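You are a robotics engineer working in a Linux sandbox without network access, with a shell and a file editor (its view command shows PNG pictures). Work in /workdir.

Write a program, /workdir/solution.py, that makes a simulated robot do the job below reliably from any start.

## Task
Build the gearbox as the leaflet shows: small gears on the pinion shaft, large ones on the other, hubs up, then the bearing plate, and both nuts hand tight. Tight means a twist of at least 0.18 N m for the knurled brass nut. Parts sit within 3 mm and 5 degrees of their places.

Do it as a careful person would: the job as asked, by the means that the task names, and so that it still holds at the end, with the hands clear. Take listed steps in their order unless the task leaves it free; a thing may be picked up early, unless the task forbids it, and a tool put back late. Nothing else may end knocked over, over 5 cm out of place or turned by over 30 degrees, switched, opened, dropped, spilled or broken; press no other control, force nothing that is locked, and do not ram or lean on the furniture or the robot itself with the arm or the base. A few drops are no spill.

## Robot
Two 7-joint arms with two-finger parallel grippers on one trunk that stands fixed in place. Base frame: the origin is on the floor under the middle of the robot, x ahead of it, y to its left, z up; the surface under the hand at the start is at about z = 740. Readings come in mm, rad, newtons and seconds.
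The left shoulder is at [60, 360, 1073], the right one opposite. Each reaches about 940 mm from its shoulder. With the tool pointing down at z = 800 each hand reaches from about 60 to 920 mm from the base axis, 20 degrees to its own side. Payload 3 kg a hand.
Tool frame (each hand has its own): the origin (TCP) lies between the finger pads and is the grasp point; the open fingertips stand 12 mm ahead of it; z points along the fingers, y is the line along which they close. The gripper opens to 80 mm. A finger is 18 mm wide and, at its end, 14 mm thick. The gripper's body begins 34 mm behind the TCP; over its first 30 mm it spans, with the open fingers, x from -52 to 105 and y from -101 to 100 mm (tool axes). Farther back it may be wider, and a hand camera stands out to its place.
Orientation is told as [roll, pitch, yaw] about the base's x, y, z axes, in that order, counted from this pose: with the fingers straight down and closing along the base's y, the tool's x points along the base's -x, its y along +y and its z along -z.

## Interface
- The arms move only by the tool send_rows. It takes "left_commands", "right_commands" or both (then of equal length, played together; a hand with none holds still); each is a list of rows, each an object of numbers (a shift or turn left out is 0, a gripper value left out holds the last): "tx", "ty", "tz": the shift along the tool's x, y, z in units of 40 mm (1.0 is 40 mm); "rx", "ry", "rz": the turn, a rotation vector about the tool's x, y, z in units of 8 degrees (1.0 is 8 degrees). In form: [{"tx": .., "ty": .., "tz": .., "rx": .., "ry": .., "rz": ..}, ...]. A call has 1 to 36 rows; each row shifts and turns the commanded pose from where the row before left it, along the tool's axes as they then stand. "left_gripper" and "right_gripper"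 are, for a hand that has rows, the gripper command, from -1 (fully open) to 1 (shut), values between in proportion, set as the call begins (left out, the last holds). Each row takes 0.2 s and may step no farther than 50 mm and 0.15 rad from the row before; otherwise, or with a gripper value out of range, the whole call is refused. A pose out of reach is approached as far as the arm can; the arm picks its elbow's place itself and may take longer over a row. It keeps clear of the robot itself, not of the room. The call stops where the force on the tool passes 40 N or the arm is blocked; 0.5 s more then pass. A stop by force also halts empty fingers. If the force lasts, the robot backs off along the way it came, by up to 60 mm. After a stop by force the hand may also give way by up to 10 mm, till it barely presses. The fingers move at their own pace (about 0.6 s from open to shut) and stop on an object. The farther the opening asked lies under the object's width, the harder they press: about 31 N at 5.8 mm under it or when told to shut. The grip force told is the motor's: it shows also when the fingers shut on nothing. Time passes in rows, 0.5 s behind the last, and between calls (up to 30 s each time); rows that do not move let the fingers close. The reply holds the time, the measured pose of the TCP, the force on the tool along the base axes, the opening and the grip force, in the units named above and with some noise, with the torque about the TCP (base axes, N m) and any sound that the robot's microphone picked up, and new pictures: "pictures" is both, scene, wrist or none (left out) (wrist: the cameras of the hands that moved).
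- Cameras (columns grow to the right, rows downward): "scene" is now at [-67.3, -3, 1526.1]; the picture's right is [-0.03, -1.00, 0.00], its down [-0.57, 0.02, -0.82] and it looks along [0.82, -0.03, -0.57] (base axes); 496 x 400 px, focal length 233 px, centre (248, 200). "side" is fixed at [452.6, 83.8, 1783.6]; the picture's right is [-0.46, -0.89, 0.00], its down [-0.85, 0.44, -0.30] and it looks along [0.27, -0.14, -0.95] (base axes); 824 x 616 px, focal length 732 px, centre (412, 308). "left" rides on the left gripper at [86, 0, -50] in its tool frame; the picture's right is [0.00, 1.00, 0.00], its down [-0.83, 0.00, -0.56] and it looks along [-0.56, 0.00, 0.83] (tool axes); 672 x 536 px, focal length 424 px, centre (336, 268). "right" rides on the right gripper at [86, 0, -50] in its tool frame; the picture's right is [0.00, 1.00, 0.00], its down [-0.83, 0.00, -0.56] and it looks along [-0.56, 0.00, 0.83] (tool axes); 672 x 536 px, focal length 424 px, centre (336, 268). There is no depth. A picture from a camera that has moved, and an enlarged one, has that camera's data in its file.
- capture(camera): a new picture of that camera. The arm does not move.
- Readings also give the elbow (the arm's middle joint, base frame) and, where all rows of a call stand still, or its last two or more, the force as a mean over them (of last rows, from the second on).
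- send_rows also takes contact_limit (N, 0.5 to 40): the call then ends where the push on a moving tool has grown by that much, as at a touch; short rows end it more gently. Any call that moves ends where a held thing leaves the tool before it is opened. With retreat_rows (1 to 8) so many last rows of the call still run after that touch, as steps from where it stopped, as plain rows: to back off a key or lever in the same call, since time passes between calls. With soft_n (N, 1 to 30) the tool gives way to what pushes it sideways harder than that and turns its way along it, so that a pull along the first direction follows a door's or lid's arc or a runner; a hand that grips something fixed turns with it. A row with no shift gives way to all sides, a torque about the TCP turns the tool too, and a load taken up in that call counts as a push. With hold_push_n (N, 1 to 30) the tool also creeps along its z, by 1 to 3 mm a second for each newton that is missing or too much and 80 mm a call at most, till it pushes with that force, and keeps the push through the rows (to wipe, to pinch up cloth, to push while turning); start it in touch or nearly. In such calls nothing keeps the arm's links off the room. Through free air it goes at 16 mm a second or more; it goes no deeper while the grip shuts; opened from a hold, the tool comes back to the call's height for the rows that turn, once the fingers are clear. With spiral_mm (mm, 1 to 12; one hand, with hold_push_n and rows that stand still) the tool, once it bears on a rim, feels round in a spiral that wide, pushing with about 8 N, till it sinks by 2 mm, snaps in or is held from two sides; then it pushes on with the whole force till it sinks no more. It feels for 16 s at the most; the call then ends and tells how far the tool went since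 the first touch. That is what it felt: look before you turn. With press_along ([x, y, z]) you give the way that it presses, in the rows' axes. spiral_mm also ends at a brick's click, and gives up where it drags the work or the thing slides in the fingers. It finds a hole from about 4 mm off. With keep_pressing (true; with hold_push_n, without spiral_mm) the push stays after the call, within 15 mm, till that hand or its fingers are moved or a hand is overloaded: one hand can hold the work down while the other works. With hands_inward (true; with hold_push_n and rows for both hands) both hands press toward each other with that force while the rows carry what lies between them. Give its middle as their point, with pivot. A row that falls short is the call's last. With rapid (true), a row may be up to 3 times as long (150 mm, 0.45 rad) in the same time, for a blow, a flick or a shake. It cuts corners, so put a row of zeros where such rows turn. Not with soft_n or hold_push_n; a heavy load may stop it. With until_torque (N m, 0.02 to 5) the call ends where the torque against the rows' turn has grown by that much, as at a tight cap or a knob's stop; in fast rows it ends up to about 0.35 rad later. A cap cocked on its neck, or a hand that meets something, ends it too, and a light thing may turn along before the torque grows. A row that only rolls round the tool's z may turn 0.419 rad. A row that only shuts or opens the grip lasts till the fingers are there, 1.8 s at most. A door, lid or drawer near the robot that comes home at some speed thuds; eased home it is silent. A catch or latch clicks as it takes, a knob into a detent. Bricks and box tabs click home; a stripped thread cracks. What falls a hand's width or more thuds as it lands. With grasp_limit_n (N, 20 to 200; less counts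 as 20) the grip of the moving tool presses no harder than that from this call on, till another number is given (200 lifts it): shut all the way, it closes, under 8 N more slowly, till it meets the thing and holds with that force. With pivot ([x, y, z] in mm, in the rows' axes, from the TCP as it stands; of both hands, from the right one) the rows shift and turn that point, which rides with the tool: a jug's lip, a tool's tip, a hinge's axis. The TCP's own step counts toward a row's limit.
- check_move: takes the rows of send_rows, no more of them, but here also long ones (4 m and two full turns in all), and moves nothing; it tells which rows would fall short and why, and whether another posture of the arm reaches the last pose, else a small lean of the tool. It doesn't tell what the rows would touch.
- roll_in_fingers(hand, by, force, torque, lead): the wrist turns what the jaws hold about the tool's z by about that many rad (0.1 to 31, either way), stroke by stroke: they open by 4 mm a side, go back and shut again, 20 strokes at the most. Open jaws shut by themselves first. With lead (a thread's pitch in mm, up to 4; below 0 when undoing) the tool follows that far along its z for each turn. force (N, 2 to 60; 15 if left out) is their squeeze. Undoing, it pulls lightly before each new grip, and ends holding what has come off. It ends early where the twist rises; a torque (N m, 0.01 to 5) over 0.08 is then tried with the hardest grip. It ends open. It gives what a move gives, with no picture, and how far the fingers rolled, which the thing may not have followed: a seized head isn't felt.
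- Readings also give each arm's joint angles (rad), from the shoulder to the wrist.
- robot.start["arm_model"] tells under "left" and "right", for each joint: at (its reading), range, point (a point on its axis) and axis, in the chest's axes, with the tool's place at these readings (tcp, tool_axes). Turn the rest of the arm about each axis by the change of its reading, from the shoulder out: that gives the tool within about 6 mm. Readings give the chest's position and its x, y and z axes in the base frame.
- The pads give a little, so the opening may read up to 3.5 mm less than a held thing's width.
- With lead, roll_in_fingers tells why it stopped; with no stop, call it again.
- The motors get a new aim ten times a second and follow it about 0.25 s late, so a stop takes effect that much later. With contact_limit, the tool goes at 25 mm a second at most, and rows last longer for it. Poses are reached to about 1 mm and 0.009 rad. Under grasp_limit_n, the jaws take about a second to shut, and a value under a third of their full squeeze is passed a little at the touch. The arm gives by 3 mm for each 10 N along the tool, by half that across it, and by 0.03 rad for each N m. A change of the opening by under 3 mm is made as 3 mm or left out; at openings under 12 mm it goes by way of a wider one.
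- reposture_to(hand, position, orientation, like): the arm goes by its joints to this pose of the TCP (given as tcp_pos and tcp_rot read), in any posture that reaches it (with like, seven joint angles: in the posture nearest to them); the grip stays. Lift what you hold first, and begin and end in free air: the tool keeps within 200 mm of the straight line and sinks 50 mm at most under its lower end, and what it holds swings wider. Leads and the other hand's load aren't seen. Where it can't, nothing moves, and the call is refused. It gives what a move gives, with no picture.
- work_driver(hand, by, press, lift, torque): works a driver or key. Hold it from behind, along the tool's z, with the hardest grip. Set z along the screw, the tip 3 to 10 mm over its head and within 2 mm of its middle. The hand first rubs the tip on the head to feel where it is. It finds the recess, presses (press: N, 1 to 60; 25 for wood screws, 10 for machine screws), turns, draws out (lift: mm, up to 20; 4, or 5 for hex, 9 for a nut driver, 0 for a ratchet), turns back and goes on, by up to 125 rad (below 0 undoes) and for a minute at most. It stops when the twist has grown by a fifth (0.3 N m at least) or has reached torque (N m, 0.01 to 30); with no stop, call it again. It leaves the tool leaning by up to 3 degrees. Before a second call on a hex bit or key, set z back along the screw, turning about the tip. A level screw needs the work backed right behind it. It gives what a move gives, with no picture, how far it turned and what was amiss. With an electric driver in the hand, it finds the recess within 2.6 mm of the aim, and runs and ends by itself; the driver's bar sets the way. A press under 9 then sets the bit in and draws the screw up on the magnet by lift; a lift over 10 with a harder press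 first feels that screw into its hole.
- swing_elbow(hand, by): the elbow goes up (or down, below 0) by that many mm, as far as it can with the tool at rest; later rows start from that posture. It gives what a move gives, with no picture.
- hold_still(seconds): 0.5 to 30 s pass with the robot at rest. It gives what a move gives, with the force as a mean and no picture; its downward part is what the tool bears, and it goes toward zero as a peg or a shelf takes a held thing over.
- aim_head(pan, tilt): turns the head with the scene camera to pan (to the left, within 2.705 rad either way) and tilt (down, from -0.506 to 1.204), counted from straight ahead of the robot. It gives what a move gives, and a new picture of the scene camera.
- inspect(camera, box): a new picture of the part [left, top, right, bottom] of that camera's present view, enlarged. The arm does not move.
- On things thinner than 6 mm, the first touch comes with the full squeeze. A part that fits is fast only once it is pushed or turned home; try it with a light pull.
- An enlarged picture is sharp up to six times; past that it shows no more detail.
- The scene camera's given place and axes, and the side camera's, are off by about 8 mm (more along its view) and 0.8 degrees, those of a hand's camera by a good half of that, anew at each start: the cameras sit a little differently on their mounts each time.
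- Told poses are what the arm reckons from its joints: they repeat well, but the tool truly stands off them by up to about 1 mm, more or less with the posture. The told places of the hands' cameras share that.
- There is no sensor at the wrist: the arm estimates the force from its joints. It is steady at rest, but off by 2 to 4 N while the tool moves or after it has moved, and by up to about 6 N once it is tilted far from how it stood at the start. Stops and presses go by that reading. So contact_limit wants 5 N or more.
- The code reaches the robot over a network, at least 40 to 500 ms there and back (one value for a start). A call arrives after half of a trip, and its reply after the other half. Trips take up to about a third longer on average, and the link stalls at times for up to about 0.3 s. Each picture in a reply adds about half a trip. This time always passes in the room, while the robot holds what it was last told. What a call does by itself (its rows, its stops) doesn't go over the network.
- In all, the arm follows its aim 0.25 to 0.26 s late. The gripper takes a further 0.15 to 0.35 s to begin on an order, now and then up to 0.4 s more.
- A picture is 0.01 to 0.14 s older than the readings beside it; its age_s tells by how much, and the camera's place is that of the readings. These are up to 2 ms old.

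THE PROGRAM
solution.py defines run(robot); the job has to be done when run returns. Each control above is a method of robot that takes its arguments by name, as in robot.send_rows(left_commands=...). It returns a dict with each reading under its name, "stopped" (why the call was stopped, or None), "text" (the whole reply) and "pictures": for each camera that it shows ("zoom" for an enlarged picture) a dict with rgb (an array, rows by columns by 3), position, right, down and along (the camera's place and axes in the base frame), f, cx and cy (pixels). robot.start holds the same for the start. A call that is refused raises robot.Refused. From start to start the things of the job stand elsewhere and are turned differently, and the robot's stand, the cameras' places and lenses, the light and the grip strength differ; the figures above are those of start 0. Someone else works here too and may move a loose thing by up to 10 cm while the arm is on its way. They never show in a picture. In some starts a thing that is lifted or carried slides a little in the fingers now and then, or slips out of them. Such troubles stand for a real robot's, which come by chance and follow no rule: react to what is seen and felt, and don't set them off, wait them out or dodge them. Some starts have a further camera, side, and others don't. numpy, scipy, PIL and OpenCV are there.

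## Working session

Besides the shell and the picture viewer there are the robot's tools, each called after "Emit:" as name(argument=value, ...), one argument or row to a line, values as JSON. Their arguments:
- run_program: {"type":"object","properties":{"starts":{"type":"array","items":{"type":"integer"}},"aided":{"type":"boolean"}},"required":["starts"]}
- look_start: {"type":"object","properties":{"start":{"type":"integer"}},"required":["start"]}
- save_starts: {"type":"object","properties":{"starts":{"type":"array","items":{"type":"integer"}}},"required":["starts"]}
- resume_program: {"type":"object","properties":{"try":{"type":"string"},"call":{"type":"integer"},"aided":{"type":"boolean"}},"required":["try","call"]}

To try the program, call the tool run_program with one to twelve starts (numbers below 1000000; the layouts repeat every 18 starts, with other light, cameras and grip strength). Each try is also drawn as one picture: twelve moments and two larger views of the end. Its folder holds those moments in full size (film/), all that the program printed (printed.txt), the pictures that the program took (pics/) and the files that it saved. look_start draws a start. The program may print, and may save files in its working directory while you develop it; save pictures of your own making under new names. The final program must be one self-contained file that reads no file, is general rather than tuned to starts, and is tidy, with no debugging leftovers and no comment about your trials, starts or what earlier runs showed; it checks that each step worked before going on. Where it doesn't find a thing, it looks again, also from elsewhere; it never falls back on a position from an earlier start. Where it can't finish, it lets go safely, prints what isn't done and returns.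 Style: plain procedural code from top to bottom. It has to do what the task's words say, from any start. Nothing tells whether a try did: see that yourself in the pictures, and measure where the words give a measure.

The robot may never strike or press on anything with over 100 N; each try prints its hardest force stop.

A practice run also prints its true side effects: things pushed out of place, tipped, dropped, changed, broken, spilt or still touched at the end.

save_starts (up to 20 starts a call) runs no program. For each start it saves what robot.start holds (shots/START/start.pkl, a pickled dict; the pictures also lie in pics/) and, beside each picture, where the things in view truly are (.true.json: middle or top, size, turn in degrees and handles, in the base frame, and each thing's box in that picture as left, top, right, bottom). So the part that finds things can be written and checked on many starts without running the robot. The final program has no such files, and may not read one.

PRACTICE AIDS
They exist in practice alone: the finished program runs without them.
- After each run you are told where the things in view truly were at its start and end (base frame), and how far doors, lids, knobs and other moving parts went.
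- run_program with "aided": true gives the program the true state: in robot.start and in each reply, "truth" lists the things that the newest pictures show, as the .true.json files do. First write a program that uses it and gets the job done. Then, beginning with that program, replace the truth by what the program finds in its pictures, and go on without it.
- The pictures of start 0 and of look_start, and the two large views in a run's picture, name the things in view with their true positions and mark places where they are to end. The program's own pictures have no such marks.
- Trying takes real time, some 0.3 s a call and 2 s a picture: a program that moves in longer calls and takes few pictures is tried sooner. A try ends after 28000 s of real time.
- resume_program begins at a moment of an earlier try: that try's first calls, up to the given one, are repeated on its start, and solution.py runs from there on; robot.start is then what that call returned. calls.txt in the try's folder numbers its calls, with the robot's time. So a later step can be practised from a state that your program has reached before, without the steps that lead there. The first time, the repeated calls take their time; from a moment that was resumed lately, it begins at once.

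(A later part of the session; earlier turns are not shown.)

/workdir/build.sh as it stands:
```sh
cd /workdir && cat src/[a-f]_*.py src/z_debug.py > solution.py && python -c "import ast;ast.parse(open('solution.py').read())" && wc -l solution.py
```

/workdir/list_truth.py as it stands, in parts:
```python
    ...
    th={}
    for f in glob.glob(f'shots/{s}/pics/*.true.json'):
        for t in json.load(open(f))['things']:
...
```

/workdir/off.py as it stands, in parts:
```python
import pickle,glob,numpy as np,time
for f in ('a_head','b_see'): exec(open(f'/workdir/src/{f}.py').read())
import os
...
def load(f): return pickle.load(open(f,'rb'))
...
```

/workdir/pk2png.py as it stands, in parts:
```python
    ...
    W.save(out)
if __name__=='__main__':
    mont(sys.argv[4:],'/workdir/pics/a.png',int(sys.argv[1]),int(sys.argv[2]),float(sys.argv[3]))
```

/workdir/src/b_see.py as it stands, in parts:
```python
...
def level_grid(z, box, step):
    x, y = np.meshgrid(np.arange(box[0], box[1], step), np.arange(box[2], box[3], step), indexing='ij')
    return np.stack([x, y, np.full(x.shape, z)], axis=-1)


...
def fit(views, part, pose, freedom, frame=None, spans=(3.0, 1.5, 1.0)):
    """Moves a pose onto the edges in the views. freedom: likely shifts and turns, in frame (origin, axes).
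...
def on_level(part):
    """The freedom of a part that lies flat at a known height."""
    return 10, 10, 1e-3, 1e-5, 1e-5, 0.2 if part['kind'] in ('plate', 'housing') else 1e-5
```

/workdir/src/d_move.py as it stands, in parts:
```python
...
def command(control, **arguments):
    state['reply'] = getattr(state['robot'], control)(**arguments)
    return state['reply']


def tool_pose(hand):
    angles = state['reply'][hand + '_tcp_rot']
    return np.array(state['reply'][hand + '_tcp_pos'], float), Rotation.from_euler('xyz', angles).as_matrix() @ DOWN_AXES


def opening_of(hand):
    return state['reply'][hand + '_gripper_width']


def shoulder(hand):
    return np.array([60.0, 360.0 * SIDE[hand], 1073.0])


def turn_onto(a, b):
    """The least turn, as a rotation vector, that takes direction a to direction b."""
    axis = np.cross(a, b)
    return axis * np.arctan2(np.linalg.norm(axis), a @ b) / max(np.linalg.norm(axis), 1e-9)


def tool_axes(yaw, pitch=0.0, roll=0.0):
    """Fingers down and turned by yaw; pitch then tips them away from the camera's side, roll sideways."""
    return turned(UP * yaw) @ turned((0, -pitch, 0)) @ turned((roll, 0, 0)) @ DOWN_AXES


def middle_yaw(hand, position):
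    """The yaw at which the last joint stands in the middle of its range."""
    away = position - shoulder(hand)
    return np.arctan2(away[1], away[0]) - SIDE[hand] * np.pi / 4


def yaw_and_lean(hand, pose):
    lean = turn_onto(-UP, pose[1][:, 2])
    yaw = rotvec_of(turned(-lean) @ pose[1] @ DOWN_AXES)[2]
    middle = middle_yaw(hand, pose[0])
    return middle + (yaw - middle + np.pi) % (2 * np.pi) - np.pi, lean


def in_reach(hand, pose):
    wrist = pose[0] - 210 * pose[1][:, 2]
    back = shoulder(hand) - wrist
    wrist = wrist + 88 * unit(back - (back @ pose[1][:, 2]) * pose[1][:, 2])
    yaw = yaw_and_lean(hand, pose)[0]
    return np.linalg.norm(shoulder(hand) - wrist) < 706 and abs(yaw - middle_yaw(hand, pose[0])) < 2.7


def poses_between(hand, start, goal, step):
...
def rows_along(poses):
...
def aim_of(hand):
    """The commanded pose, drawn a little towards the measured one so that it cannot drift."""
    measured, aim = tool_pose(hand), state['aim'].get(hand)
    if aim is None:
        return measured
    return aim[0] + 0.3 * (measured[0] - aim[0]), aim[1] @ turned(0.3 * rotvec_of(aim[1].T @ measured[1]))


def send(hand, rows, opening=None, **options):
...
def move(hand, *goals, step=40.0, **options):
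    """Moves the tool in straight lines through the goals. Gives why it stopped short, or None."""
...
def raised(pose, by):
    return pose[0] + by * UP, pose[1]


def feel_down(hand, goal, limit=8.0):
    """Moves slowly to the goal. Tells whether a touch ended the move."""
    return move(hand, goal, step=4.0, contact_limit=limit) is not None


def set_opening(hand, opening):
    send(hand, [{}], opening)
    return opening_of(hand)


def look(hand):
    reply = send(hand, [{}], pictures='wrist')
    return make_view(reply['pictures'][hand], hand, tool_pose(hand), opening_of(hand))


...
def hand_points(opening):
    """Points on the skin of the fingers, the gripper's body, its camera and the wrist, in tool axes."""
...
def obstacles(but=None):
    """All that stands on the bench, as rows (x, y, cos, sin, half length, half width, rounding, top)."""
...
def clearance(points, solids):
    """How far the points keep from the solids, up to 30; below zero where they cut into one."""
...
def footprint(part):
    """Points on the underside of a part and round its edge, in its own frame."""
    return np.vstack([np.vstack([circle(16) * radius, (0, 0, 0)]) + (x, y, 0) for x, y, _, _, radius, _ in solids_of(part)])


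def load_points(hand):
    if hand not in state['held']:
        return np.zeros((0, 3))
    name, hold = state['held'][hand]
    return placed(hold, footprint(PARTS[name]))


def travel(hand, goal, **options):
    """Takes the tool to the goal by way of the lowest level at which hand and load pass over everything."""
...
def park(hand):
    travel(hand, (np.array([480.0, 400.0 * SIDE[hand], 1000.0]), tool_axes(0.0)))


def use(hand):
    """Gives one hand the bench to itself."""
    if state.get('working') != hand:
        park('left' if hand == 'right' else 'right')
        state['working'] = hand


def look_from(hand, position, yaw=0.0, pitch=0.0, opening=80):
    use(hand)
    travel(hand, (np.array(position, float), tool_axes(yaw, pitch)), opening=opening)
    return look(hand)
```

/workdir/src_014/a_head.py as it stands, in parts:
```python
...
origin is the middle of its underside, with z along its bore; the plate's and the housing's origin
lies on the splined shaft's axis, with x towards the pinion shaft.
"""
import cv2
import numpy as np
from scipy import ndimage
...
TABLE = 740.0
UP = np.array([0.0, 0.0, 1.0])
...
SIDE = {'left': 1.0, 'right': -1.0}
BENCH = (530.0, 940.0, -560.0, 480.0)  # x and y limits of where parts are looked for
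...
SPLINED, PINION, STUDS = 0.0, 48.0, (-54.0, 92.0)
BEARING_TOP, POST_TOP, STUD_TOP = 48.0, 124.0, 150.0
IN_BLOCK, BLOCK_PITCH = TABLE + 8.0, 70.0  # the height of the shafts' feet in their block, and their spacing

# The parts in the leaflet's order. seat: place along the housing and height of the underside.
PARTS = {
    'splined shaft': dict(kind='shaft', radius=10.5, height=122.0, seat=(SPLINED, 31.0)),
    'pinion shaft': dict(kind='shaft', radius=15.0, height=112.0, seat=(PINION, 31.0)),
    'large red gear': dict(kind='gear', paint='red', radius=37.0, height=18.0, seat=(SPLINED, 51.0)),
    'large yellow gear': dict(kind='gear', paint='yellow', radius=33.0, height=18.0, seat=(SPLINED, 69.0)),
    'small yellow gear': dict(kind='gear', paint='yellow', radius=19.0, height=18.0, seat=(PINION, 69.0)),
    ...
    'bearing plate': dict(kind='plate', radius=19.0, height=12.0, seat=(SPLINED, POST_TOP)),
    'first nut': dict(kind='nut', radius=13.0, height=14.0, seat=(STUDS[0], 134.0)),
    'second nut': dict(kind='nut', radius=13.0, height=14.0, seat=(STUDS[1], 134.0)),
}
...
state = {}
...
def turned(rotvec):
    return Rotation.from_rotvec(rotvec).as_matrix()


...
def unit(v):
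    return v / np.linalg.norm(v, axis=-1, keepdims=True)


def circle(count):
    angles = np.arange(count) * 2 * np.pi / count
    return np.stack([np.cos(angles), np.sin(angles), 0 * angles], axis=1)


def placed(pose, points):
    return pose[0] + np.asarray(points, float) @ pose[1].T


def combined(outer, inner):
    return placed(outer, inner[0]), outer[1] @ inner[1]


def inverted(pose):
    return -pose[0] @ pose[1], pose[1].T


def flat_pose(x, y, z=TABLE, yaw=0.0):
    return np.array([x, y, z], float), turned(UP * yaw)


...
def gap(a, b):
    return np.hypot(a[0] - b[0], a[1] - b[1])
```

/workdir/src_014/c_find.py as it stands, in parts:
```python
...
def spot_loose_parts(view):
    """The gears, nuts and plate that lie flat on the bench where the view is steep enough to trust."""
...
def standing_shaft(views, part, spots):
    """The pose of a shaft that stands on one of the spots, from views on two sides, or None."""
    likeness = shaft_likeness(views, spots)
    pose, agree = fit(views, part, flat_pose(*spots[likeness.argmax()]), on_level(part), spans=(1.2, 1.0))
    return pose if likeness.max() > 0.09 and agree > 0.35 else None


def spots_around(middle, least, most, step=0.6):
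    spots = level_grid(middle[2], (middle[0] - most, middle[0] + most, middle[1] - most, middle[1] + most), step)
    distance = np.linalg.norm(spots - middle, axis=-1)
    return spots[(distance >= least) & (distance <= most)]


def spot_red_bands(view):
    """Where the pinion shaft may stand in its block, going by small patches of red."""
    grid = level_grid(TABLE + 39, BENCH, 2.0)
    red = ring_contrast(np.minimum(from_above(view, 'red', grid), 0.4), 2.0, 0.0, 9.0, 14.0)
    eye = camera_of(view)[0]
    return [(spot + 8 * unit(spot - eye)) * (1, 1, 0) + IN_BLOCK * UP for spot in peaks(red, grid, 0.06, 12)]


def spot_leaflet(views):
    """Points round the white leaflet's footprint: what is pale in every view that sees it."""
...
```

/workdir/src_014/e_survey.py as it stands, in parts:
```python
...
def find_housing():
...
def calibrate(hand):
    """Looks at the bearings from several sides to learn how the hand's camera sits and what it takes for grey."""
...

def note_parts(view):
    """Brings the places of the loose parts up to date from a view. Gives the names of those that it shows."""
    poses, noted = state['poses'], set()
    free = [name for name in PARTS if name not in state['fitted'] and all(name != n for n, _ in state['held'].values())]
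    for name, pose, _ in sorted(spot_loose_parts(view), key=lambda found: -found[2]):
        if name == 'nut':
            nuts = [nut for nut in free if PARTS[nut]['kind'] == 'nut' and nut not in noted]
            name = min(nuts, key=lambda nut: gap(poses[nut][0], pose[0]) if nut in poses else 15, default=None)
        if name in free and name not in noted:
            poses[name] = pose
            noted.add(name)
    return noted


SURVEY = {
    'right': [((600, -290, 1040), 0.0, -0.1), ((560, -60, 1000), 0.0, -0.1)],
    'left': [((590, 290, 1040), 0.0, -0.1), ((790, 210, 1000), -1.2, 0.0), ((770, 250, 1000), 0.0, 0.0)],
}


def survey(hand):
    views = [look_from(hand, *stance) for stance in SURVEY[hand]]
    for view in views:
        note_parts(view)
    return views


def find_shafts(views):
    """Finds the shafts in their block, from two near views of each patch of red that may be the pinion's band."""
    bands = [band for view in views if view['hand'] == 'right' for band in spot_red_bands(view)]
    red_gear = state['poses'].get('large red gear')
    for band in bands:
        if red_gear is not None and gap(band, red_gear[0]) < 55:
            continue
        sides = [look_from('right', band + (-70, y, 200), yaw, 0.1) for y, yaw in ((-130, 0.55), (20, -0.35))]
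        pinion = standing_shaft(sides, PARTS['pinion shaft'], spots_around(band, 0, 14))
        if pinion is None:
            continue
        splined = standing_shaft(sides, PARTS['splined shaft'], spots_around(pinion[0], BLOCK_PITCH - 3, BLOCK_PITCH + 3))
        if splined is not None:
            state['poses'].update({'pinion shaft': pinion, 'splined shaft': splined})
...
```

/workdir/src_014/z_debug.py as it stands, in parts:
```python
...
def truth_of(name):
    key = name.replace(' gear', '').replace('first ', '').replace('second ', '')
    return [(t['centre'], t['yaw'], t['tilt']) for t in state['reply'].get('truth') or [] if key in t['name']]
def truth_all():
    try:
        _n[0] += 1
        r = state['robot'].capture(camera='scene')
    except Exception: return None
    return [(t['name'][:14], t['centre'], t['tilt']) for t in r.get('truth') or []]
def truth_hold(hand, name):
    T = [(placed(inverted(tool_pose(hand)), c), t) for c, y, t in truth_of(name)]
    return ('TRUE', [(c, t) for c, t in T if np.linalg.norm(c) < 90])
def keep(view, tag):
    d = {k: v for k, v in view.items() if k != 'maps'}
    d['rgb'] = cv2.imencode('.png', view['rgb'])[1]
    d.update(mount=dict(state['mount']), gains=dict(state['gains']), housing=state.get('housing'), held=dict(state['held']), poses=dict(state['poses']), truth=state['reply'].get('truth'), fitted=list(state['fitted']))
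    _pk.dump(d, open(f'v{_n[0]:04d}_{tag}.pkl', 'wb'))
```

```bash
cd /workdir; rm src/f_job.py; cat > src/f_hold.py <<'E'


# ---------------------------------------------------------------- picking up and putting down

GRIP_WIDTH = dict(shaft=15.0, gear=24.5, plate=21.5, nut=25.0)
TIP_HEIGHT = dict(gear=11.0, plate=3.5, nut=3.0)  # of the fingertips over the underside of a part that they hold
PLAY = dict(gear=(0.4, 0.4, 1.5, 0.01, 0.01, 1e-5), nut=(0.15, 0.15, 1.5, 0.005, 0.005, 1e-5),
            plate=(1.0, 1.0, 2.0, 0.05, 0.05, 0.03))  # likely shifts and turns of a part in the fingers


def grip_point(part, height=0.0):
    return np.array([PINION / 2 if part['kind'] == 'plate' else 0.0, 0.0, height])


def grasp_pose(part, pose, axes, opening):
    """The tool's pose that puts the fingertips on both sides of the part or, if they are shut, on its top."""
    if part['kind'] == 'shaft':
        return placed(pose, grip_point(part, part['height'] - 17)), axes
    slope = axes[2, 0]
    tip = axes @ (-np.clip(10 * slope, -5, 5), 0, 12)
    lowest = 12 * axes[2, 2] - 9.5 * abs(slope) - 12 * abs(axes[2, 1])
    middle = placed(pose, grip_point(part, TIP_HEIGHT[part['kind']] if opening else part['height']))
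    return middle - (tip[0], tip[1], lowest), axes


def plan_grasp(hand, name, pose, way):
    """The best grasp of a part at the pose, or None. way: 'fitting', 'any' or, with shut fingers, 'on top'."""
    part, solids = PARTS[name], obstacles(but=name)
    width, plate = GRIP_WIDTH[part['kind']], part['kind'] == 'plate' and way != 'on top'
    yaws = middle_yaw(hand, pose[0]) + np.arange(-2.6, 2.61, 0.1)
    if plate:
        yaws = np.arctan2(pose[1][1, 0], pose[1][0, 0]) + np.array([0, np.pi])
    pitches = (0.0, 0.15, -0.15, 0.3, -0.3, 0.45, -0.45, 0.6, -0.6) if way != 'fitting' or part['kind'] == 'shaft' else (0.0,)
    rolls = (0.0, 0.06, -0.06, 0.12, -0.12) if plate or way == 'any' else (0.0,)
    liked = -SIDE[hand] * 0.8 if way == 'fitting' and part['kind'] != 'shaft' else 0.0
    least, best = 3.0 if way == 'fitting' else 1.0, None
    for opening, narrow in ((0.0, 0),) if way == 'on top' else ((width + 18, 0), (width + 10, 2)):
        body = hand_points((opening, min(width, opening)))
        for pitch, roll, yaw in itertools.product(pitches, rolls, yaws):
            ideal = 10 - narrow - 16 * abs(pitch) - 40 * abs(roll) - 0.7 * abs(yaw - liked)
            if best is not None and ideal <= best['merit']:
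                continue
            tool = grasp_pose(part, pose, tool_axes(yaw, pitch, roll), opening)
            if in_reach(hand, tool):
                room = clearance(placed(tool, body), solids)
                merit = ideal - max(10 - room, 0) - 4 * max(4 - room, 0)
                if room > least and (best is None or merit > best['merit']):
                    best = dict(hand=hand, merit=merit, room=room, axes=tool[1], opening=opening)
    return best


def either_hand(name, pose, way):
    plans = [plan_grasp(hand, name, pose, way) for hand in SIDE]
    return max(filter(None, plans), key=lambda plan: plan['merit'], default=None)


def sight(hand, name):
    """Looks at a part from where the hand is and brings its pose up to date, or forgets it if it does not show."""
    part, view, pose = PARTS[name], look(hand), state['poses'].pop(name)
    if part['kind'] == 'shaft':
        pose = standing_shaft([view] + state['block views'], part, spots_around(pose[0], 0, 3))
        if pose is not None and fit([view], part, pose, [1e-3] * 6, spans=(1.0,))[1] > 0.3:
            state['poses'][name] = pose
        return
    pose, agree = fit([view], part, pose, on_level(part))
    log('  sight', name, pose[0], agree)
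    if agree > 0.55:
        state['poses'][name] = pose
    else:
        keep(view, 'unseen')
        note_parts(view)


def come_down_to(name, plan):
    """Lowers the fingers to a part, with two looks on the way. Tells whether they are there."""
    part, hand = PARTS[name], plan['hand']

    def over(height):
        return raised(grasp_pose(part, state['poses'][name], plan['axes'], plan['opening']), height)

    use(hand)
    log('come down', hand, name, over(0)[0], yaw_and_lean(hand, over(0)), 'room', plan['room'], plan['opening'])
    planned = state['poses'][name]
    for height in (70, 40 if part['kind'] == 'shaft' else 22):
        stopped = travel(hand, over(height), opening=plan['opening']) if height == 70 else feel_down(hand, over(height))
        sight(hand, name)
        if stopped or name not in state['poses'] or gap(state['poses'][name][0], planned[0]) > 3:
            log('  again', height, stopped)
            return False
    touched = feel_down(hand, over(0 if plan['opening'] else 2))
    return not touched or tool_pose(hand)[0][2] < over(3)[0][2]


def lift_clear(hand):
    move(hand, raised(tool_pose(hand), 60))


def check_hold(hand):
    """Looks how the part sits in the fingers. Gives how far it has slid down, or None if it has left them."""
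    name, hold = state['held'][hand]
    part, view = PARTS[name], look(hand)
    if opening_of(hand) < GRIP_WIDTH[part['kind']] - 4:
        del state['held'][hand]
        log('LOST', name, tool_pose(hand)[0], [t for t in truth_all() or [] if name.split()[1] in t[0] or 'nut' in name and 'brass' in t[0]])
        return None
    if part['kind'] == 'shaft':
        log('  hold', name, hold[0], truth_hold(hand, name))
        return 0.0
    expected = combined(view['tool'], hold)
    pose, agree = max((fit([view], part, raised(expected, -slide), PLAY[part['kind']], (view['tool'][0], np.eye(3)),
                           (2.0, 1.2, 1.0)) for slide in (0.0, 2.5, 5.0, 7.5)), key=lambda found: found[1])
    new = combined(inverted(view['tool']), pose)
    log('  hold', name, new[0], new[1][:, 2], 'was', hold[0], hold[1][:, 2], agree, opening_of(hand), truth_hold(hand, name))
    if agree < 0.6 or abs(expected[0][2] - pose[0][2]) > 2: keep(view, 'hold')
    if agree < 0.45:
        return np.inf
    state['held'][hand] = name, combined(inverted(view['tool']), pose)
    return expected[0][2] - pose[0][2]


def pick(name, plan):
    """Tries to take a part from where it was last seen. Tells whether the hand now holds it well."""
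    part, hand = PARTS[name], plan['hand']
    there = come_down_to(name, plan)
    if there and abs(set_opening(hand, 0) - GRIP_WIDTH[part['kind']]) < 2.5:
        hold = combined(inverted(tool_pose(hand)), state['poses'].pop(name))
        hold[0][1] -= placed(hold, grip_point(part, part['height'] - 5))[1]
        state['held'][hand] = name, hold
        move(hand, raised(aim_of(hand), 35 if part['kind'] == 'shaft' else 25), step=10.0)
        slid = check_hold(hand)
        if slid is not None and slid > 2.5:
            put_down(hand)
        return hand in state['held']
    if there:
        log('  width', opening_of(hand))
        set_opening(hand, plan['opening'])
    lift_clear(hand)
    return False


def drag_clear(name):
    """Draws a part that no hand can take to a freer place, with shut fingers pressed on its top."""
    part, pose, solids = PARTS[name], state['poses'][name], obstacles(but=name)
    plan = either_hand(name, pose, 'on top')
    if plan is None:
        raise RuntimeError(f'no hand reaches the {name}')
    hand, tool = plan['hand'], grasp_pose(part, pose, plan['axes'], 0)
    bodies = placed(tool, hand_points(0)), placed(pose, footprint(part))
    least = [min(clearance(body, solids) - 0.5, 3) for body in bodies]
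    for shift in np.vstack([circle(16) * distance for distance in (30, 50, 70, 90)]):
        goal = pose[0] + shift, pose[1]
        if goal[0][0] < BENCH[0] + 35 or not in_reach(hand, (tool[0] + shift, tool[1])):
            continue
        if all(clearance(body + t * shift, solids) > room for body, room in zip(bodies, least) for t in np.linspace(0, 1, 10)):
            grasp = either_hand(name, goal, 'any')
            if grasp is not None and grasp['room'] > 6:
                break
    else:
        raise RuntimeError(f'the {name} is hemmed in')
    log('drag', name, shift)
    if come_down_to(name, plan):
        start = aim_of(hand)
        rows = rows_along([start] + poses_between(hand, start, (start[0] + shift, start[1]), 4.0))
        press(hand, [{}] * 6 + rows, 8.0)
        state['poses'][name] = goal
    lift_clear(hand)


def tool_for(hand, position, yaw):
    """The tool's pose that stands the held part upright at the position, with the tool at about this yaw."""
    hold = state['held'][hand][1]
    axes = tool_axes(yaw)
    axes = turned(turn_onto(axes @ hold[1][:, 2], UP)) @ axes
    return position - axes @ hold[0], axes


def underside(hand):
    return combined(tool_pose(hand), state['held'][hand][1])[0][2]


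def let_go(hand, spare):
    name, hold = state['held'].pop(hand)
    state['poses'][name] = combined(tool_pose(hand), hold)
    set_opening(hand, GRIP_WIDTH[PARTS[name]['kind']] + spare)


def free_spot(hand, shunned):
    """A place and yaw on the bench where the held part has room, within the right hand's upright reach."""
    name, hold = state['held'][hand]
    part, solids, here = PARTS[name], obstacles(), tool_pose(hand)
    yaws = yaw_and_lean(hand, here)[0] + np.array([0, 0.5, -0.5, 1.0, -1.0, 1.57, -1.57])
    places = []
    for spot in level_grid(TABLE, (BENCH[0] + 40, 720, -400, 240), 10.0).reshape(-1, 3):
        if gap(spot, shoulder('right')) < 760 and all(gap(spot, other) > 60 for other in shunned):
            room = clearance(spot + circle(16) * part['radius'], solids)
            places += [(room - 0.02 * gap(spot, here[0]) - 3 * abs(yaw - yaws[0]), spot, yaw) for yaw in yaws if room > 8]
    for _, spot, yaw in sorted(places, key=lambda place: -place[0]):
        tool = tool_for(hand, spot, yaw)
        body = np.vstack([hand_points(45), load_points(hand)])
        if in_reach(hand, tool) and clearance(placed(tool, body), solids) > 8:
            if plan_grasp('right', name, combined(tool, hold), 'fitting') is not None:
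                return spot, yaw
    raise RuntimeError(f'there is no room on the bench for the {name}')


def carry(hand, goal):
    """Takes the held part to the goal. Gives what check_hold gives there."""
    stopped = travel(hand, goal)
    slid = check_hold(hand)
    if stopped and slid is not None:
        raise RuntimeError(f'the {state["held"][hand][0]} met something on its way')
    return slid


def put_down(hand):
    """Sets the held part down on a free spot of the bench, or a shaft back into its block."""
    name, shunned = state['held'][hand][0], []
    shaft = PARTS[name]['kind'] == 'shaft'
    for _ in range(4):
        spot, yaw = (state['sockets'][name], 0.0) if shaft else free_spot(hand, shunned)
        log('put down', name, spot, yaw)
        if carry(hand, tool_for(hand, spot + (35 if shaft else 26) * UP, yaw)) is None:
            return
        feel_down(hand, tool_for(hand, spot - 2 * UP, yaw), 6.0)
        if hand in state['held'] and underside(hand) < spot[2] + 8:
            let_go(hand, 16.0)
            axis = state['poses'][name][1][:, 0]
            state['poses'][name] = flat_pose(*spot, np.arctan2(axis[1], axis[0]))
            lift_clear(hand)
            return
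        shunned.append(spot)
        move(hand, raised(tool_pose(hand), 30))
    raise RuntimeError(f'the {name} cannot be set down')


def search(name):
    """Looks for a part: round the hand that was after it, then over the whole bench."""
    hand = state['working']
    (x, y, _), yaw = tool_pose(hand)[0], yaw_and_lean(hand, tool_pose(hand))[0]
    stances = [(hand, ((x, y, 950), turn, -0.3)) for turn in (yaw, -0.8 * SIDE[hand])]
    stances += [(side, stance) for side in sorted(SIDE, key=lambda side: side != hand)
                for stance in SURVEY[side] + WIDER_SURVEY[side]]
    for side, stance in stances:
        view = look_from(side, *stance)
        note_parts(view)
        if PARTS[name]['kind'] == 'shaft' and side == 'right':
            find_shafts([view])
        log('search', name, side, stance, name in state['poses'])
        if name in state['poses']:
            return
        keep(view, 'search')
    raise RuntimeError(f'the {name} is not to be found')


def fetch(name):
    """Gets a part into the right hand, in a grasp that suits its fitting; if need be it is first moved for that."""
    for _ in range(12):
        if name not in state['poses']:
            search(name)
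        pose = state['poses'][name]
        plan = plan_grasp('right', name, pose, 'fitting')
        if plan is not None:
            if pick(name, plan):
                return
        elif PARTS[name]['kind'] == 'shaft':
            raise RuntimeError(f'the right hand cannot get at the {name}')
        else:
            plan = either_hand(name, pose, 'any')
            if plan is None:
                drag_clear(name)
            elif pick(name, plan):
                put_down(plan['hand'])
    raise RuntimeError(f'the {name} could not be taken')
E
cat > src/g_fit.py <<'E'


# ---------------------------------------------------------------- fitting

def seat_of(name):
    x, height = PARTS[name]['seat']
    return combined(state['housing'], flat_pose(x, 0, height))


def housing_yaw():
    return np.arctan2(state['housing'][1][1, 0], state['housing'][1][0, 0])


def shaft_top(x):
    return max(TABLE + part['seat'][1] + part['height'] for part in PARTS.values()
               if part['kind'] == 'shaft' and part['seat'][0] == x)


def entry_height(part):
    """The height of the part's underside where it first meets what it goes onto or into."""
    if part['kind'] == 'shaft':
        return TABLE + BEARING_TOP
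    return TABLE + STUD_TOP if part['kind'] == 'nut' else shaft_top(part['seat'][0])


def thread_on(name):
    """Lowers the held part onto its shaft or stud, or into its bearing. Tells whether it went."""
    part, seat, entry = PARTS[name], seat_of(name), entry_height(PARTS[name])
    yaw = housing_yaw() - (np.pi / 2 if part['kind'] == 'shaft' else 0)

    def at(z):
        position = np.array([seat[0][0], seat[0][1], z])
        if part['kind'] == 'plate':
            return combined((position, seat[1]), inverted(state['held']['right'][1]))
        return tool_for('right', position, yaw)

    if carry('right', at(entry + 15)) in (None, np.inf):
        return False
    move('right', at(entry + 6), step=10.0)
    lowest = seat[0][2] - 3
    if part['kind'] != 'shaft':
        lowest = max(lowest, shaft_top(SPLINED) - 31 - at(0)[0][2])  # the palm stays over the shafts' tops
    enough = entry - dict(shaft=7, gear=20, plate=22, nut=5)[part['kind']]
    goal = at(lowest)
    for width in (0, 3, 5):
        if width:
            reply = press('right', [{}] * 3, 8.0, spiral_mm=width)
            log('  spiral', underside('right'), tool_pose('right')[0], reply['stopped'], reply['text'][-300:])
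            goal = raised(tool_pose('right'), lowest - underside('right'))
        touched = feel_down('right', goal, 6.0 if part['kind'] == 'nut' else 8.0)
        log('inserted', name, touched, underside('right'), 'seat', seat[0][2], 'entry', entry, state['reply']['right_ft_force'], truth_hold('right', name))
        if opening_of('right') < GRIP_WIDTH[part['kind']] - 4 or underside('right') < enough:
            return True
    move('right', raised(tool_pose('right'), entry + 15 - underside('right')), step=10.0)
    return False


def tighten():
    """Runs the nut between the fingers down its stud. Tells whether it came tight."""
    state['aim']['right'] = None
    rolled = 0.0
    for _ in range(9):
        torque = 0.27 if rolled < 75 else 0.21
        reply = command('roll_in_fingers', hand='right', by=31, force=15, torque=torque, lead=THREAD_PITCH)
        log('  roll', reply['stopped'], reply.get('fingers rolled'), tool_pose('right')[0])
        rolled += reply['fingers rolled']
        if reply['stopped']:
            return 'torque asked for' in reply['stopped']
    return False


def touch_top(point):
    """Feels down onto a point with shut fingers. Gives how much higher the touch came."""
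    tool = point + 12 * UP, tool_axes(0.0)
    travel('right', raised(tool, 25), opening=0)
    feel_down('right', raised(tool, -8), 10.0)
    over = tool_pose('right')[0][2] - tool[0][2]
    move('right', raised(tool, 30))
    return over


def height_over_seat(name):
    """How far over its seat the part is, or None if it is not on that place."""
    part, seat = PARTS[name], seat_of(name)
    if part['kind'] == 'shaft':
        over = touch_top(placed(seat, (0, 0, part['height'])))
        log('  top', over)
        return over if over > -4 else None
    fits = []
    for offset, yaw in (((-45, 0, 205), 0.0), ((-40, -35, 225), 0.6), ((-40, 35, 225), -0.6)):
        view = look_from('right', seat[0] * (1, 1, 0) + TABLE * UP + offset, yaw, 0.1)
        for height in np.arange(0, entry_height(part) - seat[0][2] + 2, 3.0):
            pose, agree = fit([view], part, raised(seat, height), (0.5, 0.5, 2, 0.02, 0.02, 1e-5), spans=(1.5, 1.0))
            fits.append((agree, pose[0][2] - seat[0][2]))
        agree, over = max(fits)
        log('  seated', name, agree, over, truth_of(name))
        if agree > 0.45 and abs(over) < 2.5:
            break
        keep(view, 'seated')
    return over if agree > 0.45 else None


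def coax(name):
    """Helps down a part that rides high: rocks a gear's shaft, presses on the others."""
    part = PARTS[name]
    if part['kind'] != 'gear':
        touch_top(placed(seat_of(name), grip_point(part, part['height'])))
        return
    top = placed(state['housing'], (part['seat'][0], 0, shaft_top(part['seat'][0]) - TABLE + 4))
    travel('right', (top + 30 * UP, tool_axes(housing_yaw())), opening=40)
    feel_down('right', (top, tool_axes(housing_yaw())))
    set_opening('right', 0)
    for turn in (-0.5, 0.4, 0.0):
        move('right', (top, tool_axes(housing_yaw() + turn)), until_torque=0.3)
    set_opening('right', 40)
    lift_clear('right')


def fit_part(name):
    """Tries to bring a part to its seat. Tells whether it sits there."""
    fetch(name)
    if not thread_on(name):
        if 'right' in state['held']:
            put_down('right')
        return False
    tight = PARTS[name]['kind'] != 'nut' or tighten()
    let_go('right', 12.0)
    state['poses'][name] = seat_of(name)
    lift_clear('right')
    for _ in range(4):
        over = height_over_seat(name)
        if over is None:
            del state['poses'][name]
            return False
        if not tight:
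            break
        if abs(over) < 2.5:
            return True
        coax(name)
    raise RuntimeError(f'the {name} does not go home')


def hands_clear():
    for hand in list(state['held']):
        put_down(hand)
    for hand in SIDE:
        park(hand)


def run(robot):
    state.update(robot=robot, reply=robot.start, aim={}, held={}, poses={}, fitted=[], leaflet=[], sockets={},
                 mount={hand: np.zeros(6) for hand in SIDE}, gains={hand: np.ones(3) for hand in SIDE})
    try:
        learn_bench()
        log('poses', {name: pose[0] for name, pose in state['poses'].items()})
        for name in PARTS:
            if not any(fit_part(name) for _ in range(6)):
                raise RuntimeError(f'the {name} could not be fitted')
            state['fitted'].append(name)
    except (RuntimeError, robot.Refused) as why:
        log('FAILED', why, truth_all())
        print(f'Stopped, as {why}. Not fitted:', ', '.join(name for name in PARTS if name not in state['fitted']))
    try:
        hands_clear()
    except (RuntimeError, robot.Refused) as why:
        print(f'The hands are not clear, as {why}.')
E
python - <<'E'
s=open('/workdir/src/a_head.py').read()
s=s.replace('import cv2\n','import itertools\n\nimport cv2\n')
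s=s.replace("# The parts in","THREAD_PITCH = 1.25\n\n# The parts in").replace("their spacing\n\nTHREAD","their spacing\nTHREAD")
open('/workdir/src/a_head.py','w').write(s)
s=open('/workdir/src/d_move.py').read()
s=s.replace("< 706","< 710")
s=s.replace('''def set_opening''','''def press(hand, rows, force, **options):
    """Plays the rows while the tool pushes straight down with the force."""
    state['aim'][hand] = None
    return send(hand, rows, hold_push_n=force, press_along=(-UP @ tool_pose(hand)[1]).tolist(), **options)


def set_opening''')
s=s.replace('''    use(hand)
    travel(hand, (np.array(position, float), tool_axes(yaw, pitch)), opening=opening)
    return look(hand)''','''    """Takes a picture from the position, or from nearer to the shoulder if reach or room ask for that."""
    use(hand)
    stance, solids = (np.array(position, float), tool_axes(yaw, pitch)), obstacles()
    for _ in range(20):
        if in_reach(hand, stance) and clearance(placed(stance, hand_points(80)), solids) > 10:
            break
        stance = stance[0] + 10 * unit(shoulder(hand) - stance[0]), stance[1]
    travel(hand, stance, opening=80)
    return look(hand)''').replace("pitch=0.0, opening=80):","pitch=0.0):")
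open('/workdir/src/d_move.py','w').write(s)
s=open('/workdir/src/e_survey.py').read()
a=s.index('def note_parts')
s=s[:a]+'''def note_parts(view):
    """Brings the places of the loose parts that a view shows up to date."""
    poses = state['poses']
    free = [name for name in PARTS if name not in state['fitted'] and all(name != n for n, _ in state['held'].values())]
    for name, pose, _ in sorted(spot_loose_parts(view), key=lambda found: -found[2]):
        if name == 'nut':
            nuts = [nut for nut in free if PARTS[nut]['kind'] == 'nut']
            name = min(nuts, key=lambda nut: gap(poses[nut][0], pose[0]) if nut in poses else 15, default=None)
        if name in free:
            poses[name] = pose
            free.remove(name)


# Stances (position, yaw, pitch) from which the bench is looked over.
SURVEY = {
    'right': [((600, -290, 1040), 0.0, -0.1), ((560, -60, 1000), 0.0, -0.1)],
    'left': [((590, 290, 1040), 0.0, -0.1), ((790, 210, 1000), -1.2, 0.0), ((770, 250, 1000), 0.0, 0.0)],
}
WIDER_SURVEY = {
    'right': [((620, -420, 980), 0.0, -0.3), ((780, -400, 980), 0.0, -0.1), ((780, -290, 980), 1.2, -0.1),
              ((560, -200, 960), 0.0, -0.3), ((640, -150, 980), 1.2, -0.1), ((760, -100, 1000), 0.0, -0.1)],
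    'left': [((580, 100, 960), 0.0, -0.3), ((640, 400, 980), 0.0, -0.3), ((780, 380, 980), 0.0, -0.1),
             ((660, 120, 980), -1.2, -0.1), ((780, 120, 980), 0.0, 0.0)],
}


def find_shafts(views):
    """Finds the shafts in their block, from two near views of each patch of red that may be the pinion's band."""
    red_gear = state['poses'].get('large red gear')
    for band in [band for view in views if view['hand'] == 'right' for band in spot_red_bands(view)]:
        if red_gear is not None and gap(band, red_gear[0]) < 55:
            continue
        sides = [look_from('right', band + (-70, y, 200), yaw, 0.1) for y, yaw in ((-130, 0.55), (20, -0.35))]
        pinion = standing_shaft(sides, PARTS['pinion shaft'], spots_around(band, 0, 14))
        if pinion is None:
            continue
        found = {'pinion shaft': pinion}
        if 'splined shaft' not in state['fitted']:
            splined = standing_shaft(sides, PARTS['splined shaft'], spots_around(pinion[0], BLOCK_PITCH - 3, BLOCK_PITCH + 3))
            if splined is None:
                continue
            found['splined shaft'] = splined
            middle, along = (pinion[0] + splined[0]) / 2, pinion[0] - splined[0]
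            state['block'] = flat_pose(middle[0], middle[1], TABLE, np.arctan2(along[1], along[0]))
        state['poses'].update(found)
        state['sockets'].update({name: pose[0] for name, pose in found.items()})
        state['block views'] = sides
        return


def learn_bench():
    find_housing()
    views = []
    for hand in ('right', 'left'):
        views += calibrate(hand)
        for stance in SURVEY[hand]:
            views.append(look_from(hand, *stance))
            note_parts(views[-1])
    state['leaflet'] = spot_leaflet(views)
    find_shafts(views)
'''
open('/workdir/src/e_survey.py','w').write(s)
s=open('/workdir/build.sh').read().replace('[a-f]','[a-g]');open('/workdir/build.sh','w').write(s)
E
sh build.sh; grep -h "fingers rolled" -r runs/014_start2/*.txt | head -2
cat > t13.py <<'E'
import json,glob,time,sys
for f in ('a_head','b_see','c_find','d_move','e_survey','f_hold','g_fit'): exec(open(f'/workdir/src/{f}.py').read())
def log(*a): pass
def layout(s):
    th={}
    for f in glob.glob(f'shots/{s}/pics/*.true.json'):
        for t in json.load(open(f))['things']: th[(t['name'],tuple(t['centre']))]=t
    P={};nuts=['first nut','second nut']
    for (n,c),t in th.items():
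        n=n.replace(' marked','')
        if 'nut' in n: n=nuts.pop(0)
        if n not in PARTS: continue
        y=np.radians(t['yaw'])+np.pi
        P[n]=flat_pose(c[0],c[1],748 if 'shaft' in n else 740,y)
        if 'plate' in n: P[n]=(placed(P[n],(-19,0,0)),P[n][1])
    a,b=P['pinion shaft'][0],P['splined shaft'][0]
    state.update(poses=P,housing=flat_pose(760,-94,740,np.pi/2),block=flat_pose(*(a+b)[:2]/2,740,np.arctan2(*(a-b)[1::-1])),leaflet=[(930,y) for y in range(-230,140,12)],held={},fitted=[])
if __name__=='__main__':
  for s in range(18):
    layout(s);out=[]
    for n in PARTS:
        t=time.time();pose=state['poses'][n]
        p=plan_grasp('right',n,pose,'fitting');w='fit'
        if p is None: p=either_hand(n,pose,'any');w='any'
        if p is None: p=either_hand(n,pose,'on top');w='TOP'
        if p is None: out.append(f'{n} NONE')
        else:
            yaw,lean=yaw_and_lean(p['hand'],(pose[0],p['axes']))
            if p['room']<7 or np.linalg.norm(lean)>.2 or w=='TOP': out.append(f"{n} {pose[0][:2].round()} {w} {p['hand']} room {p['room']:.1f} yaw {yaw:.1f} lean {np.linalg.norm(lean):.2f} {time.time()-t:.0f}s")
        state['poses'][n]=seat_of(n)
    print(s,'; '.join(out))
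E
python t13.py
```

```text
1289 solution.py
0 second nut [895. 175.] any left room 17.5 yaw -0.0 lean 0.45 1s
1 splined shaft [ 890. -305.] fit right room 19.1 yaw -0.0 lean 0.30 0s; pinion shaft [ 887. -235.] fit right room 8.0 yaw 0.0 lean 0.45 0s; bearing plate [641. -56.] TOP left room 15.0 yaw -0.0 lean 0.00 0s; second nut [773. 150.] any left room 1.9 yaw 1.3 lean 0.15 1s
2 
3 
4 
5 
6 second nut [842. 118.] TOP left room 5.3 yaw -0.1 lean 0.15 1s
7 
8 first nut [688.  13.] any right room 2.4 yaw 0.1 lean 0.31 4s
9 
10 bearing plate [648. -83.] TOP right room 15.0 yaw 0.0 lean 0.00 0s; second nut [870. 242.] any left room 30.0 yaw -0.0 lean 0.30 1s
11 second nut [866. 121.] TOP left room 3.8 yaw -0.4 lean 0.30 1s
12 
13 bearing plate [633. -95.] any right room 6.4 yaw 1.7 lean 0.19 0s; second nut [829. 134.] any left room 4.4 yaw 0.5 lean 0.12 1s
14 large green gear [ 729. -203.] fit right room 5.2 yaw 1.7 lean 0.00 0s
15 bearing plate [621. -87.] any left room 4.3 yaw 1.1 lean 0.19 0s
16 splined shaft [ 888. -242.] fit right room 8.2 yaw 0.2 lean 0.45 0s; pinion shaft [ 884. -173.] fit right room 9.6 yaw 0.1 lean 0.45 0s; large green gear [ 727. -205.] fit right room 6.0 yaw 1.6 lean 0.00 0s; bearing plate [626. -69.] any left room 4.7 yaw 1.0 lean 0.32 0s
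17 first nut [661.  81.] fit right room 4.9 yaw -0.2 lean 0.00 0s
```

```bash
cd /workdir; python - <<'E'
s=open('src/f_hold.py').read()
s=s.replace("if plate or way == 'any' else (0.0,)","if way == 'any' else (0.0,)")
s=s.replace("least, best = 3.0 if way == 'fitting' else 1.0, None","least, best = 1.5 if way == 'on top' else 4.0, None")
s=s.replace("merit = ideal - max(10 - room, 0) - 4 * max(4 - room, 0)","merit = ideal - max(10 - room, 0) - 2 * max(6 - room, 0)")
s=s.replace("""    width, plate = GRIP_WIDTH[part['kind']], part['kind'] == 'plate' and way != 'on top'
    yaws = middle_yaw(hand, pose[0]) + np.arange(-2.6, 2.61, 0.1)
    if plate:""","""    width = GRIP_WIDTH[part['kind']]
    yaws = middle_yaw(hand, pose[0]) + np.arange(-2.6, 2.61, 0.1)
    if part['kind'] == 'plate' and way != 'on top':""")
open('src/f_hold.py','w').write(s)
s=open('src/g_fit.py').read()
s=s.replace("reply['fingers rolled']\n","reply.get('fingers rolled', 0.0)\n")
open('src/g_fit.py','w').write(s)
E
sh build.sh
```

```text
1289 solution.py
```

Emit:
run_program(
  starts=[1,6,8,11],
  aided=true,
)

```text
start 1: the program ran to its end; ended at 1095 s after 393 calls; force stops 0; side effects: none; picture: runs/015_start1/film.png
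truly, at the start (base frame, mm): pinion shaft middle [887.0, -235.0, 804.0], turned -87.0 degrees; splined shaft middle [890.0, -305.0, 809.0], turned -87.0 degrees; large red marked gear middle [609.0, -213.0, 749.0], turned -58.0 degrees; large yellow marked gear middle [698.0, 169.0, 749.0], turned -106.0 degrees; small yellow marked gear middle [629.0, -318.0, 749.0], turned 63.0 degrees; large green marked gear middle [780.0, -245.0, 749.0], turned -171.0 degrees; small green marked gear middle [581.0, 186.0, 749.0], turned 140.0 degrees; large blue marked gear middle [786.0, -346.0, 749.0], turned -142.0 degrees; small blue marked gear middle [714.0, 327.0, 749.0], turned 152.0 degrees; bearing plate middle [644.0, -37.0, 746.0], turned -98.0 degrees; knurled brass nut middle [580.0, -33.0, 747.0], turned 10.0 degrees; knurled brass nut middle [773.0, 150.0, 747.0], turned 13.0 degrees; shaft block middle [888.0, -270.0, 752.0], turned -87.0 degrees
truly, at the end (base frame, mm): pinion shaft middle [760.0, -46.0, 827.0], turned -86.0 degrees; splined shaft middle [760.0, -94.0, 832.0], turned -81.0 degrees; large red marked gear middle [760.0, -94.0, 800.0], turned -19.0 degrees; large yellow marked gear middle [760.0, -94.0, 818.0], turned -56.0 degrees; small yellow marked gear middle [760.0, -46.0, 818.0], turned 101.0 degrees; large green marked gear middle [760.0, -94.0, 836.0], turned -147.0 degrees; small green marked gear middle [760.0, -46.0, 836.0], turned 178.0 degrees; large blue marked gear middle [760.0, -94.0, 854.0], turned -97.0 degrees; small blue marked gear middle [760.0, -46.0, 854.0], turned -158.0 degrees; bearing plate middle [760.0, -75.0, 870.0], turned -90.0 degrees; knurled brass nut middle [760.0, -148.0, 881.0], turned 28.0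 degrees; knurled brass nut middle [773.0, 150.0, 747.0], turned 13.0 degrees
Stopped, as the second nut could not be taken. Not fitted: second nut

start 6: the program ran to its end; ended at 815 s after 351 calls; force stops 0; side effects: none; picture: runs/015_start6/film.png
truly, at the start (base frame, mm): pinion shaft middle [848.0, -262.0, 804.0], turned -88.0 degrees; splined shaft middle [851.0, -332.0, 809.0], turned -88.0 degrees; large red marked gear middle [610.0, -239.0, 749.0], turned -86.0 degrees; large yellow marked gear middle [740.0, 202.0, 749.0], turned -95.0 degrees; small yellow marked gear middle [710.0, -437.0, 749.0], turned 88.0 degrees; large green marked gear middle [715.0, -208.0, 749.0], turned -137.0 degrees; small green marked gear middle [653.0, 92.0, 749.0], turned 99.0 degrees; large blue marked gear middle [729.0, -348.0, 749.0], turned -137.0 degrees; small blue marked gear middle [592.0, 286.0, 749.0], turned 168.0 degrees; bearing plate middle [581.0, -60.0, 746.0], turned -74.0 degrees; knurled brass nut middle [672.0, 162.0, 747.0], turned 16.0 degrees; knurled brass nut middle [842.0, 118.0, 747.0], turned 8.0 degrees; shaft block middle [849.0, -297.0, 752.0], turned -88.0 degrees
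truly, at the end (base frame, mm): pinion shaft middle [760.0, -46.0, 827.0], turned -96.0 degrees; splined shaft middle [760.0, -94.0, 832.0], turned -91.0 degrees; large red marked gear middle [760.0, -94.0, 800.0], turned -35.0 degrees; large yellow marked gear middle [760.0, -94.0, 818.0], turned -50.0 degrees; small yellow marked gear middle [760.0, -46.0, 818.0], turned 134.0 degrees; large green marked gear middle [760.0, -94.0, 836.0], turned -94.0 degrees; small green marked gear middle [760.0, -46.0, 836.0], turned -165.0 degrees; large blue marked gear middle [760.0, -94.0, 854.0], turned -93.0 degrees; small blue marked gear middle [760.0, -46.0, 854.0], turned -157.0 degrees; bearing plate middle [760.0, -75.0, 870.0], turned -90.0 degrees; knurled brass nut middle [760.0, -148.0, 881.0], turned 68.0 degrees; knurled brass nut middle [842.0, 118.0, 747.0], turned 8.0 degrees
Stopped, as the second nut could not be taken. Not fitted: second nut

start 8: the program ran to its end; ended at 988 s after 299 calls; force stops 1, the hardest at 53 N; side effects: none; picture: runs/015_start8/film.png
truly, at the start (base frame, mm): pinion shaft middle [841.0, -244.0, 804.0], turned -95.0 degrees; splined shaft middle [835.0, -314.0, 809.0], turned -95.0 degrees; large red marked gear middle [622.0, -242.0, 749.0], turned -53.0 degrees; large yellow marked gear middle [706.0, 182.0, 749.0], turned -89.0 degrees; small yellow marked gear middle [623.0, -345.0, 749.0], turned 112.0 degrees; large green marked gear middle [735.0, -238.0, 749.0], turned -161.0 degrees; small green marked gear middle [602.0, 210.0, 749.0], turned 136.0 degrees; large blue marked gear middle [725.0, -377.0, 749.0], turned -157.0 degrees; small blue marked gear middle [716.0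, 302.0, 749.0], turned 157.0 degrees; bearing plate middle [573.0, -37.0, 746.0], turned -81.0 degrees; knurled brass nut middle [688.0, 13.0, 747.0], turned 21.0 degrees; knurled brass nut middle [778.0, 220.0, 747.0], turned -13.0 degrees; shaft block middle [838.0, -279.0, 752.0], turned -95.0 degrees
truly, at the end (base frame, mm): pinion shaft middle [760.0, -46.0, 827.0], turned -94.0 degrees; splined shaft middle [760.0, -94.0, 832.0], turned -98.0 degrees; large red marked gear middle [760.0, -94.0, 800.0], turned -7.0 degrees; large yellow marked gear middle [760.0, -94.0, 818.0], turned -66.0 degrees; large green marked gear middle [760.0, -94.0, 836.0], turned -114.0 degrees; small green marked gear middle [760.0, -46.0, 836.0], turned -173.0 degrees; large blue marked gear middle [760.0, -94.0, 854.0], turned -111.0 degrees; small blue marked gear middle [760.0, -46.0, 854.0], turned -156.0 degrees; bearing plate middle [760.0, -75.0, 870.0], turned -90.0 degrees; knurled brass nut middle [760.0, -2.0, 881.0], turned 89.0 degrees; knurled brass nut middle [760.0, -148.0, 881.0], turned 22.0 degrees
Stopped, as the second nut does not go home. Not fitted: second nut

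start 11: the program ran to its end; ended at 867 s after 393 calls; force stops 0; side effects: none; picture: runs/015_start11/film.png
truly, at the start (base frame, mm): pinion shaft middle [849.0, -276.0, 804.0], turned -90.0 degrees; splined shaft middle [849.0, -346.0, 809.0], turned -90.0 degrees; large red marked gear middle [617.0, -253.0, 749.0], turned -100.0 degrees; large yellow marked gear middle [722.0, 174.0, 749.0], turned -132.0 degrees; small yellow marked gear middle [621.0, -345.0, 749.0], turned 95.0 degrees; large green marked gear middle [737.0, -249.0, 749.0], turned -152.0 degrees; small green marked gear middle [598.0, 200.0, 749.0], turned 152.0 degrees; large blue marked gear middle [741.0, -362.0, 749.0], turned -165.0 degrees; small blue marked gear middle [662.0, 291.0, 749.0], turned -177.0 degrees; bearing plate middle [627.0, -106.0, 746.0], turned -115.0 degrees; knurled brass nut middle [621.0, 137.0, 747.0], turned 21.0 degrees; knurled brass nut middle [866.0, 121.0, 747.0], turned 30.0 degrees
truly, at the end (base frame, mm): pinion shaft middle [760.0, -46.0, 827.0], turned -84.0 degrees; splined shaft middle [760.0, -94.0, 832.0], turned -94.0 degrees; large red marked gear middle [760.0, -94.0, 800.0], turned -62.0 degrees; large yellow marked gear middle [760.0, -94.0, 818.0], turned -85.0 degrees; small yellow marked gear middle [760.0, -46.0, 818.0], turned 132.0 degrees; large green marked gear middle [760.0, -94.0, 836.0], turned -112.0 degrees; small green marked gear middle [760.0, -46.0, 836.0], turned -158.0 degrees; large blue marked gear middle [760.0, -94.0, 854.0], turned -117.0 degrees; small blue marked gear middle [760.0, -46.0, 854.0], turned -134.0 degrees; bearing plate middle [760.0, -75.0, 870.0], turned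 -90.0 degrees; knurled brass nut middle [760.0, -148.0, 881.0], turned 59.0 degrees; knurled brass nut middle [626.0, 79.0, 747.0], turned -52.0 degrees
Stopped, as the second nut could not be taken. Not fitted: second nut
```

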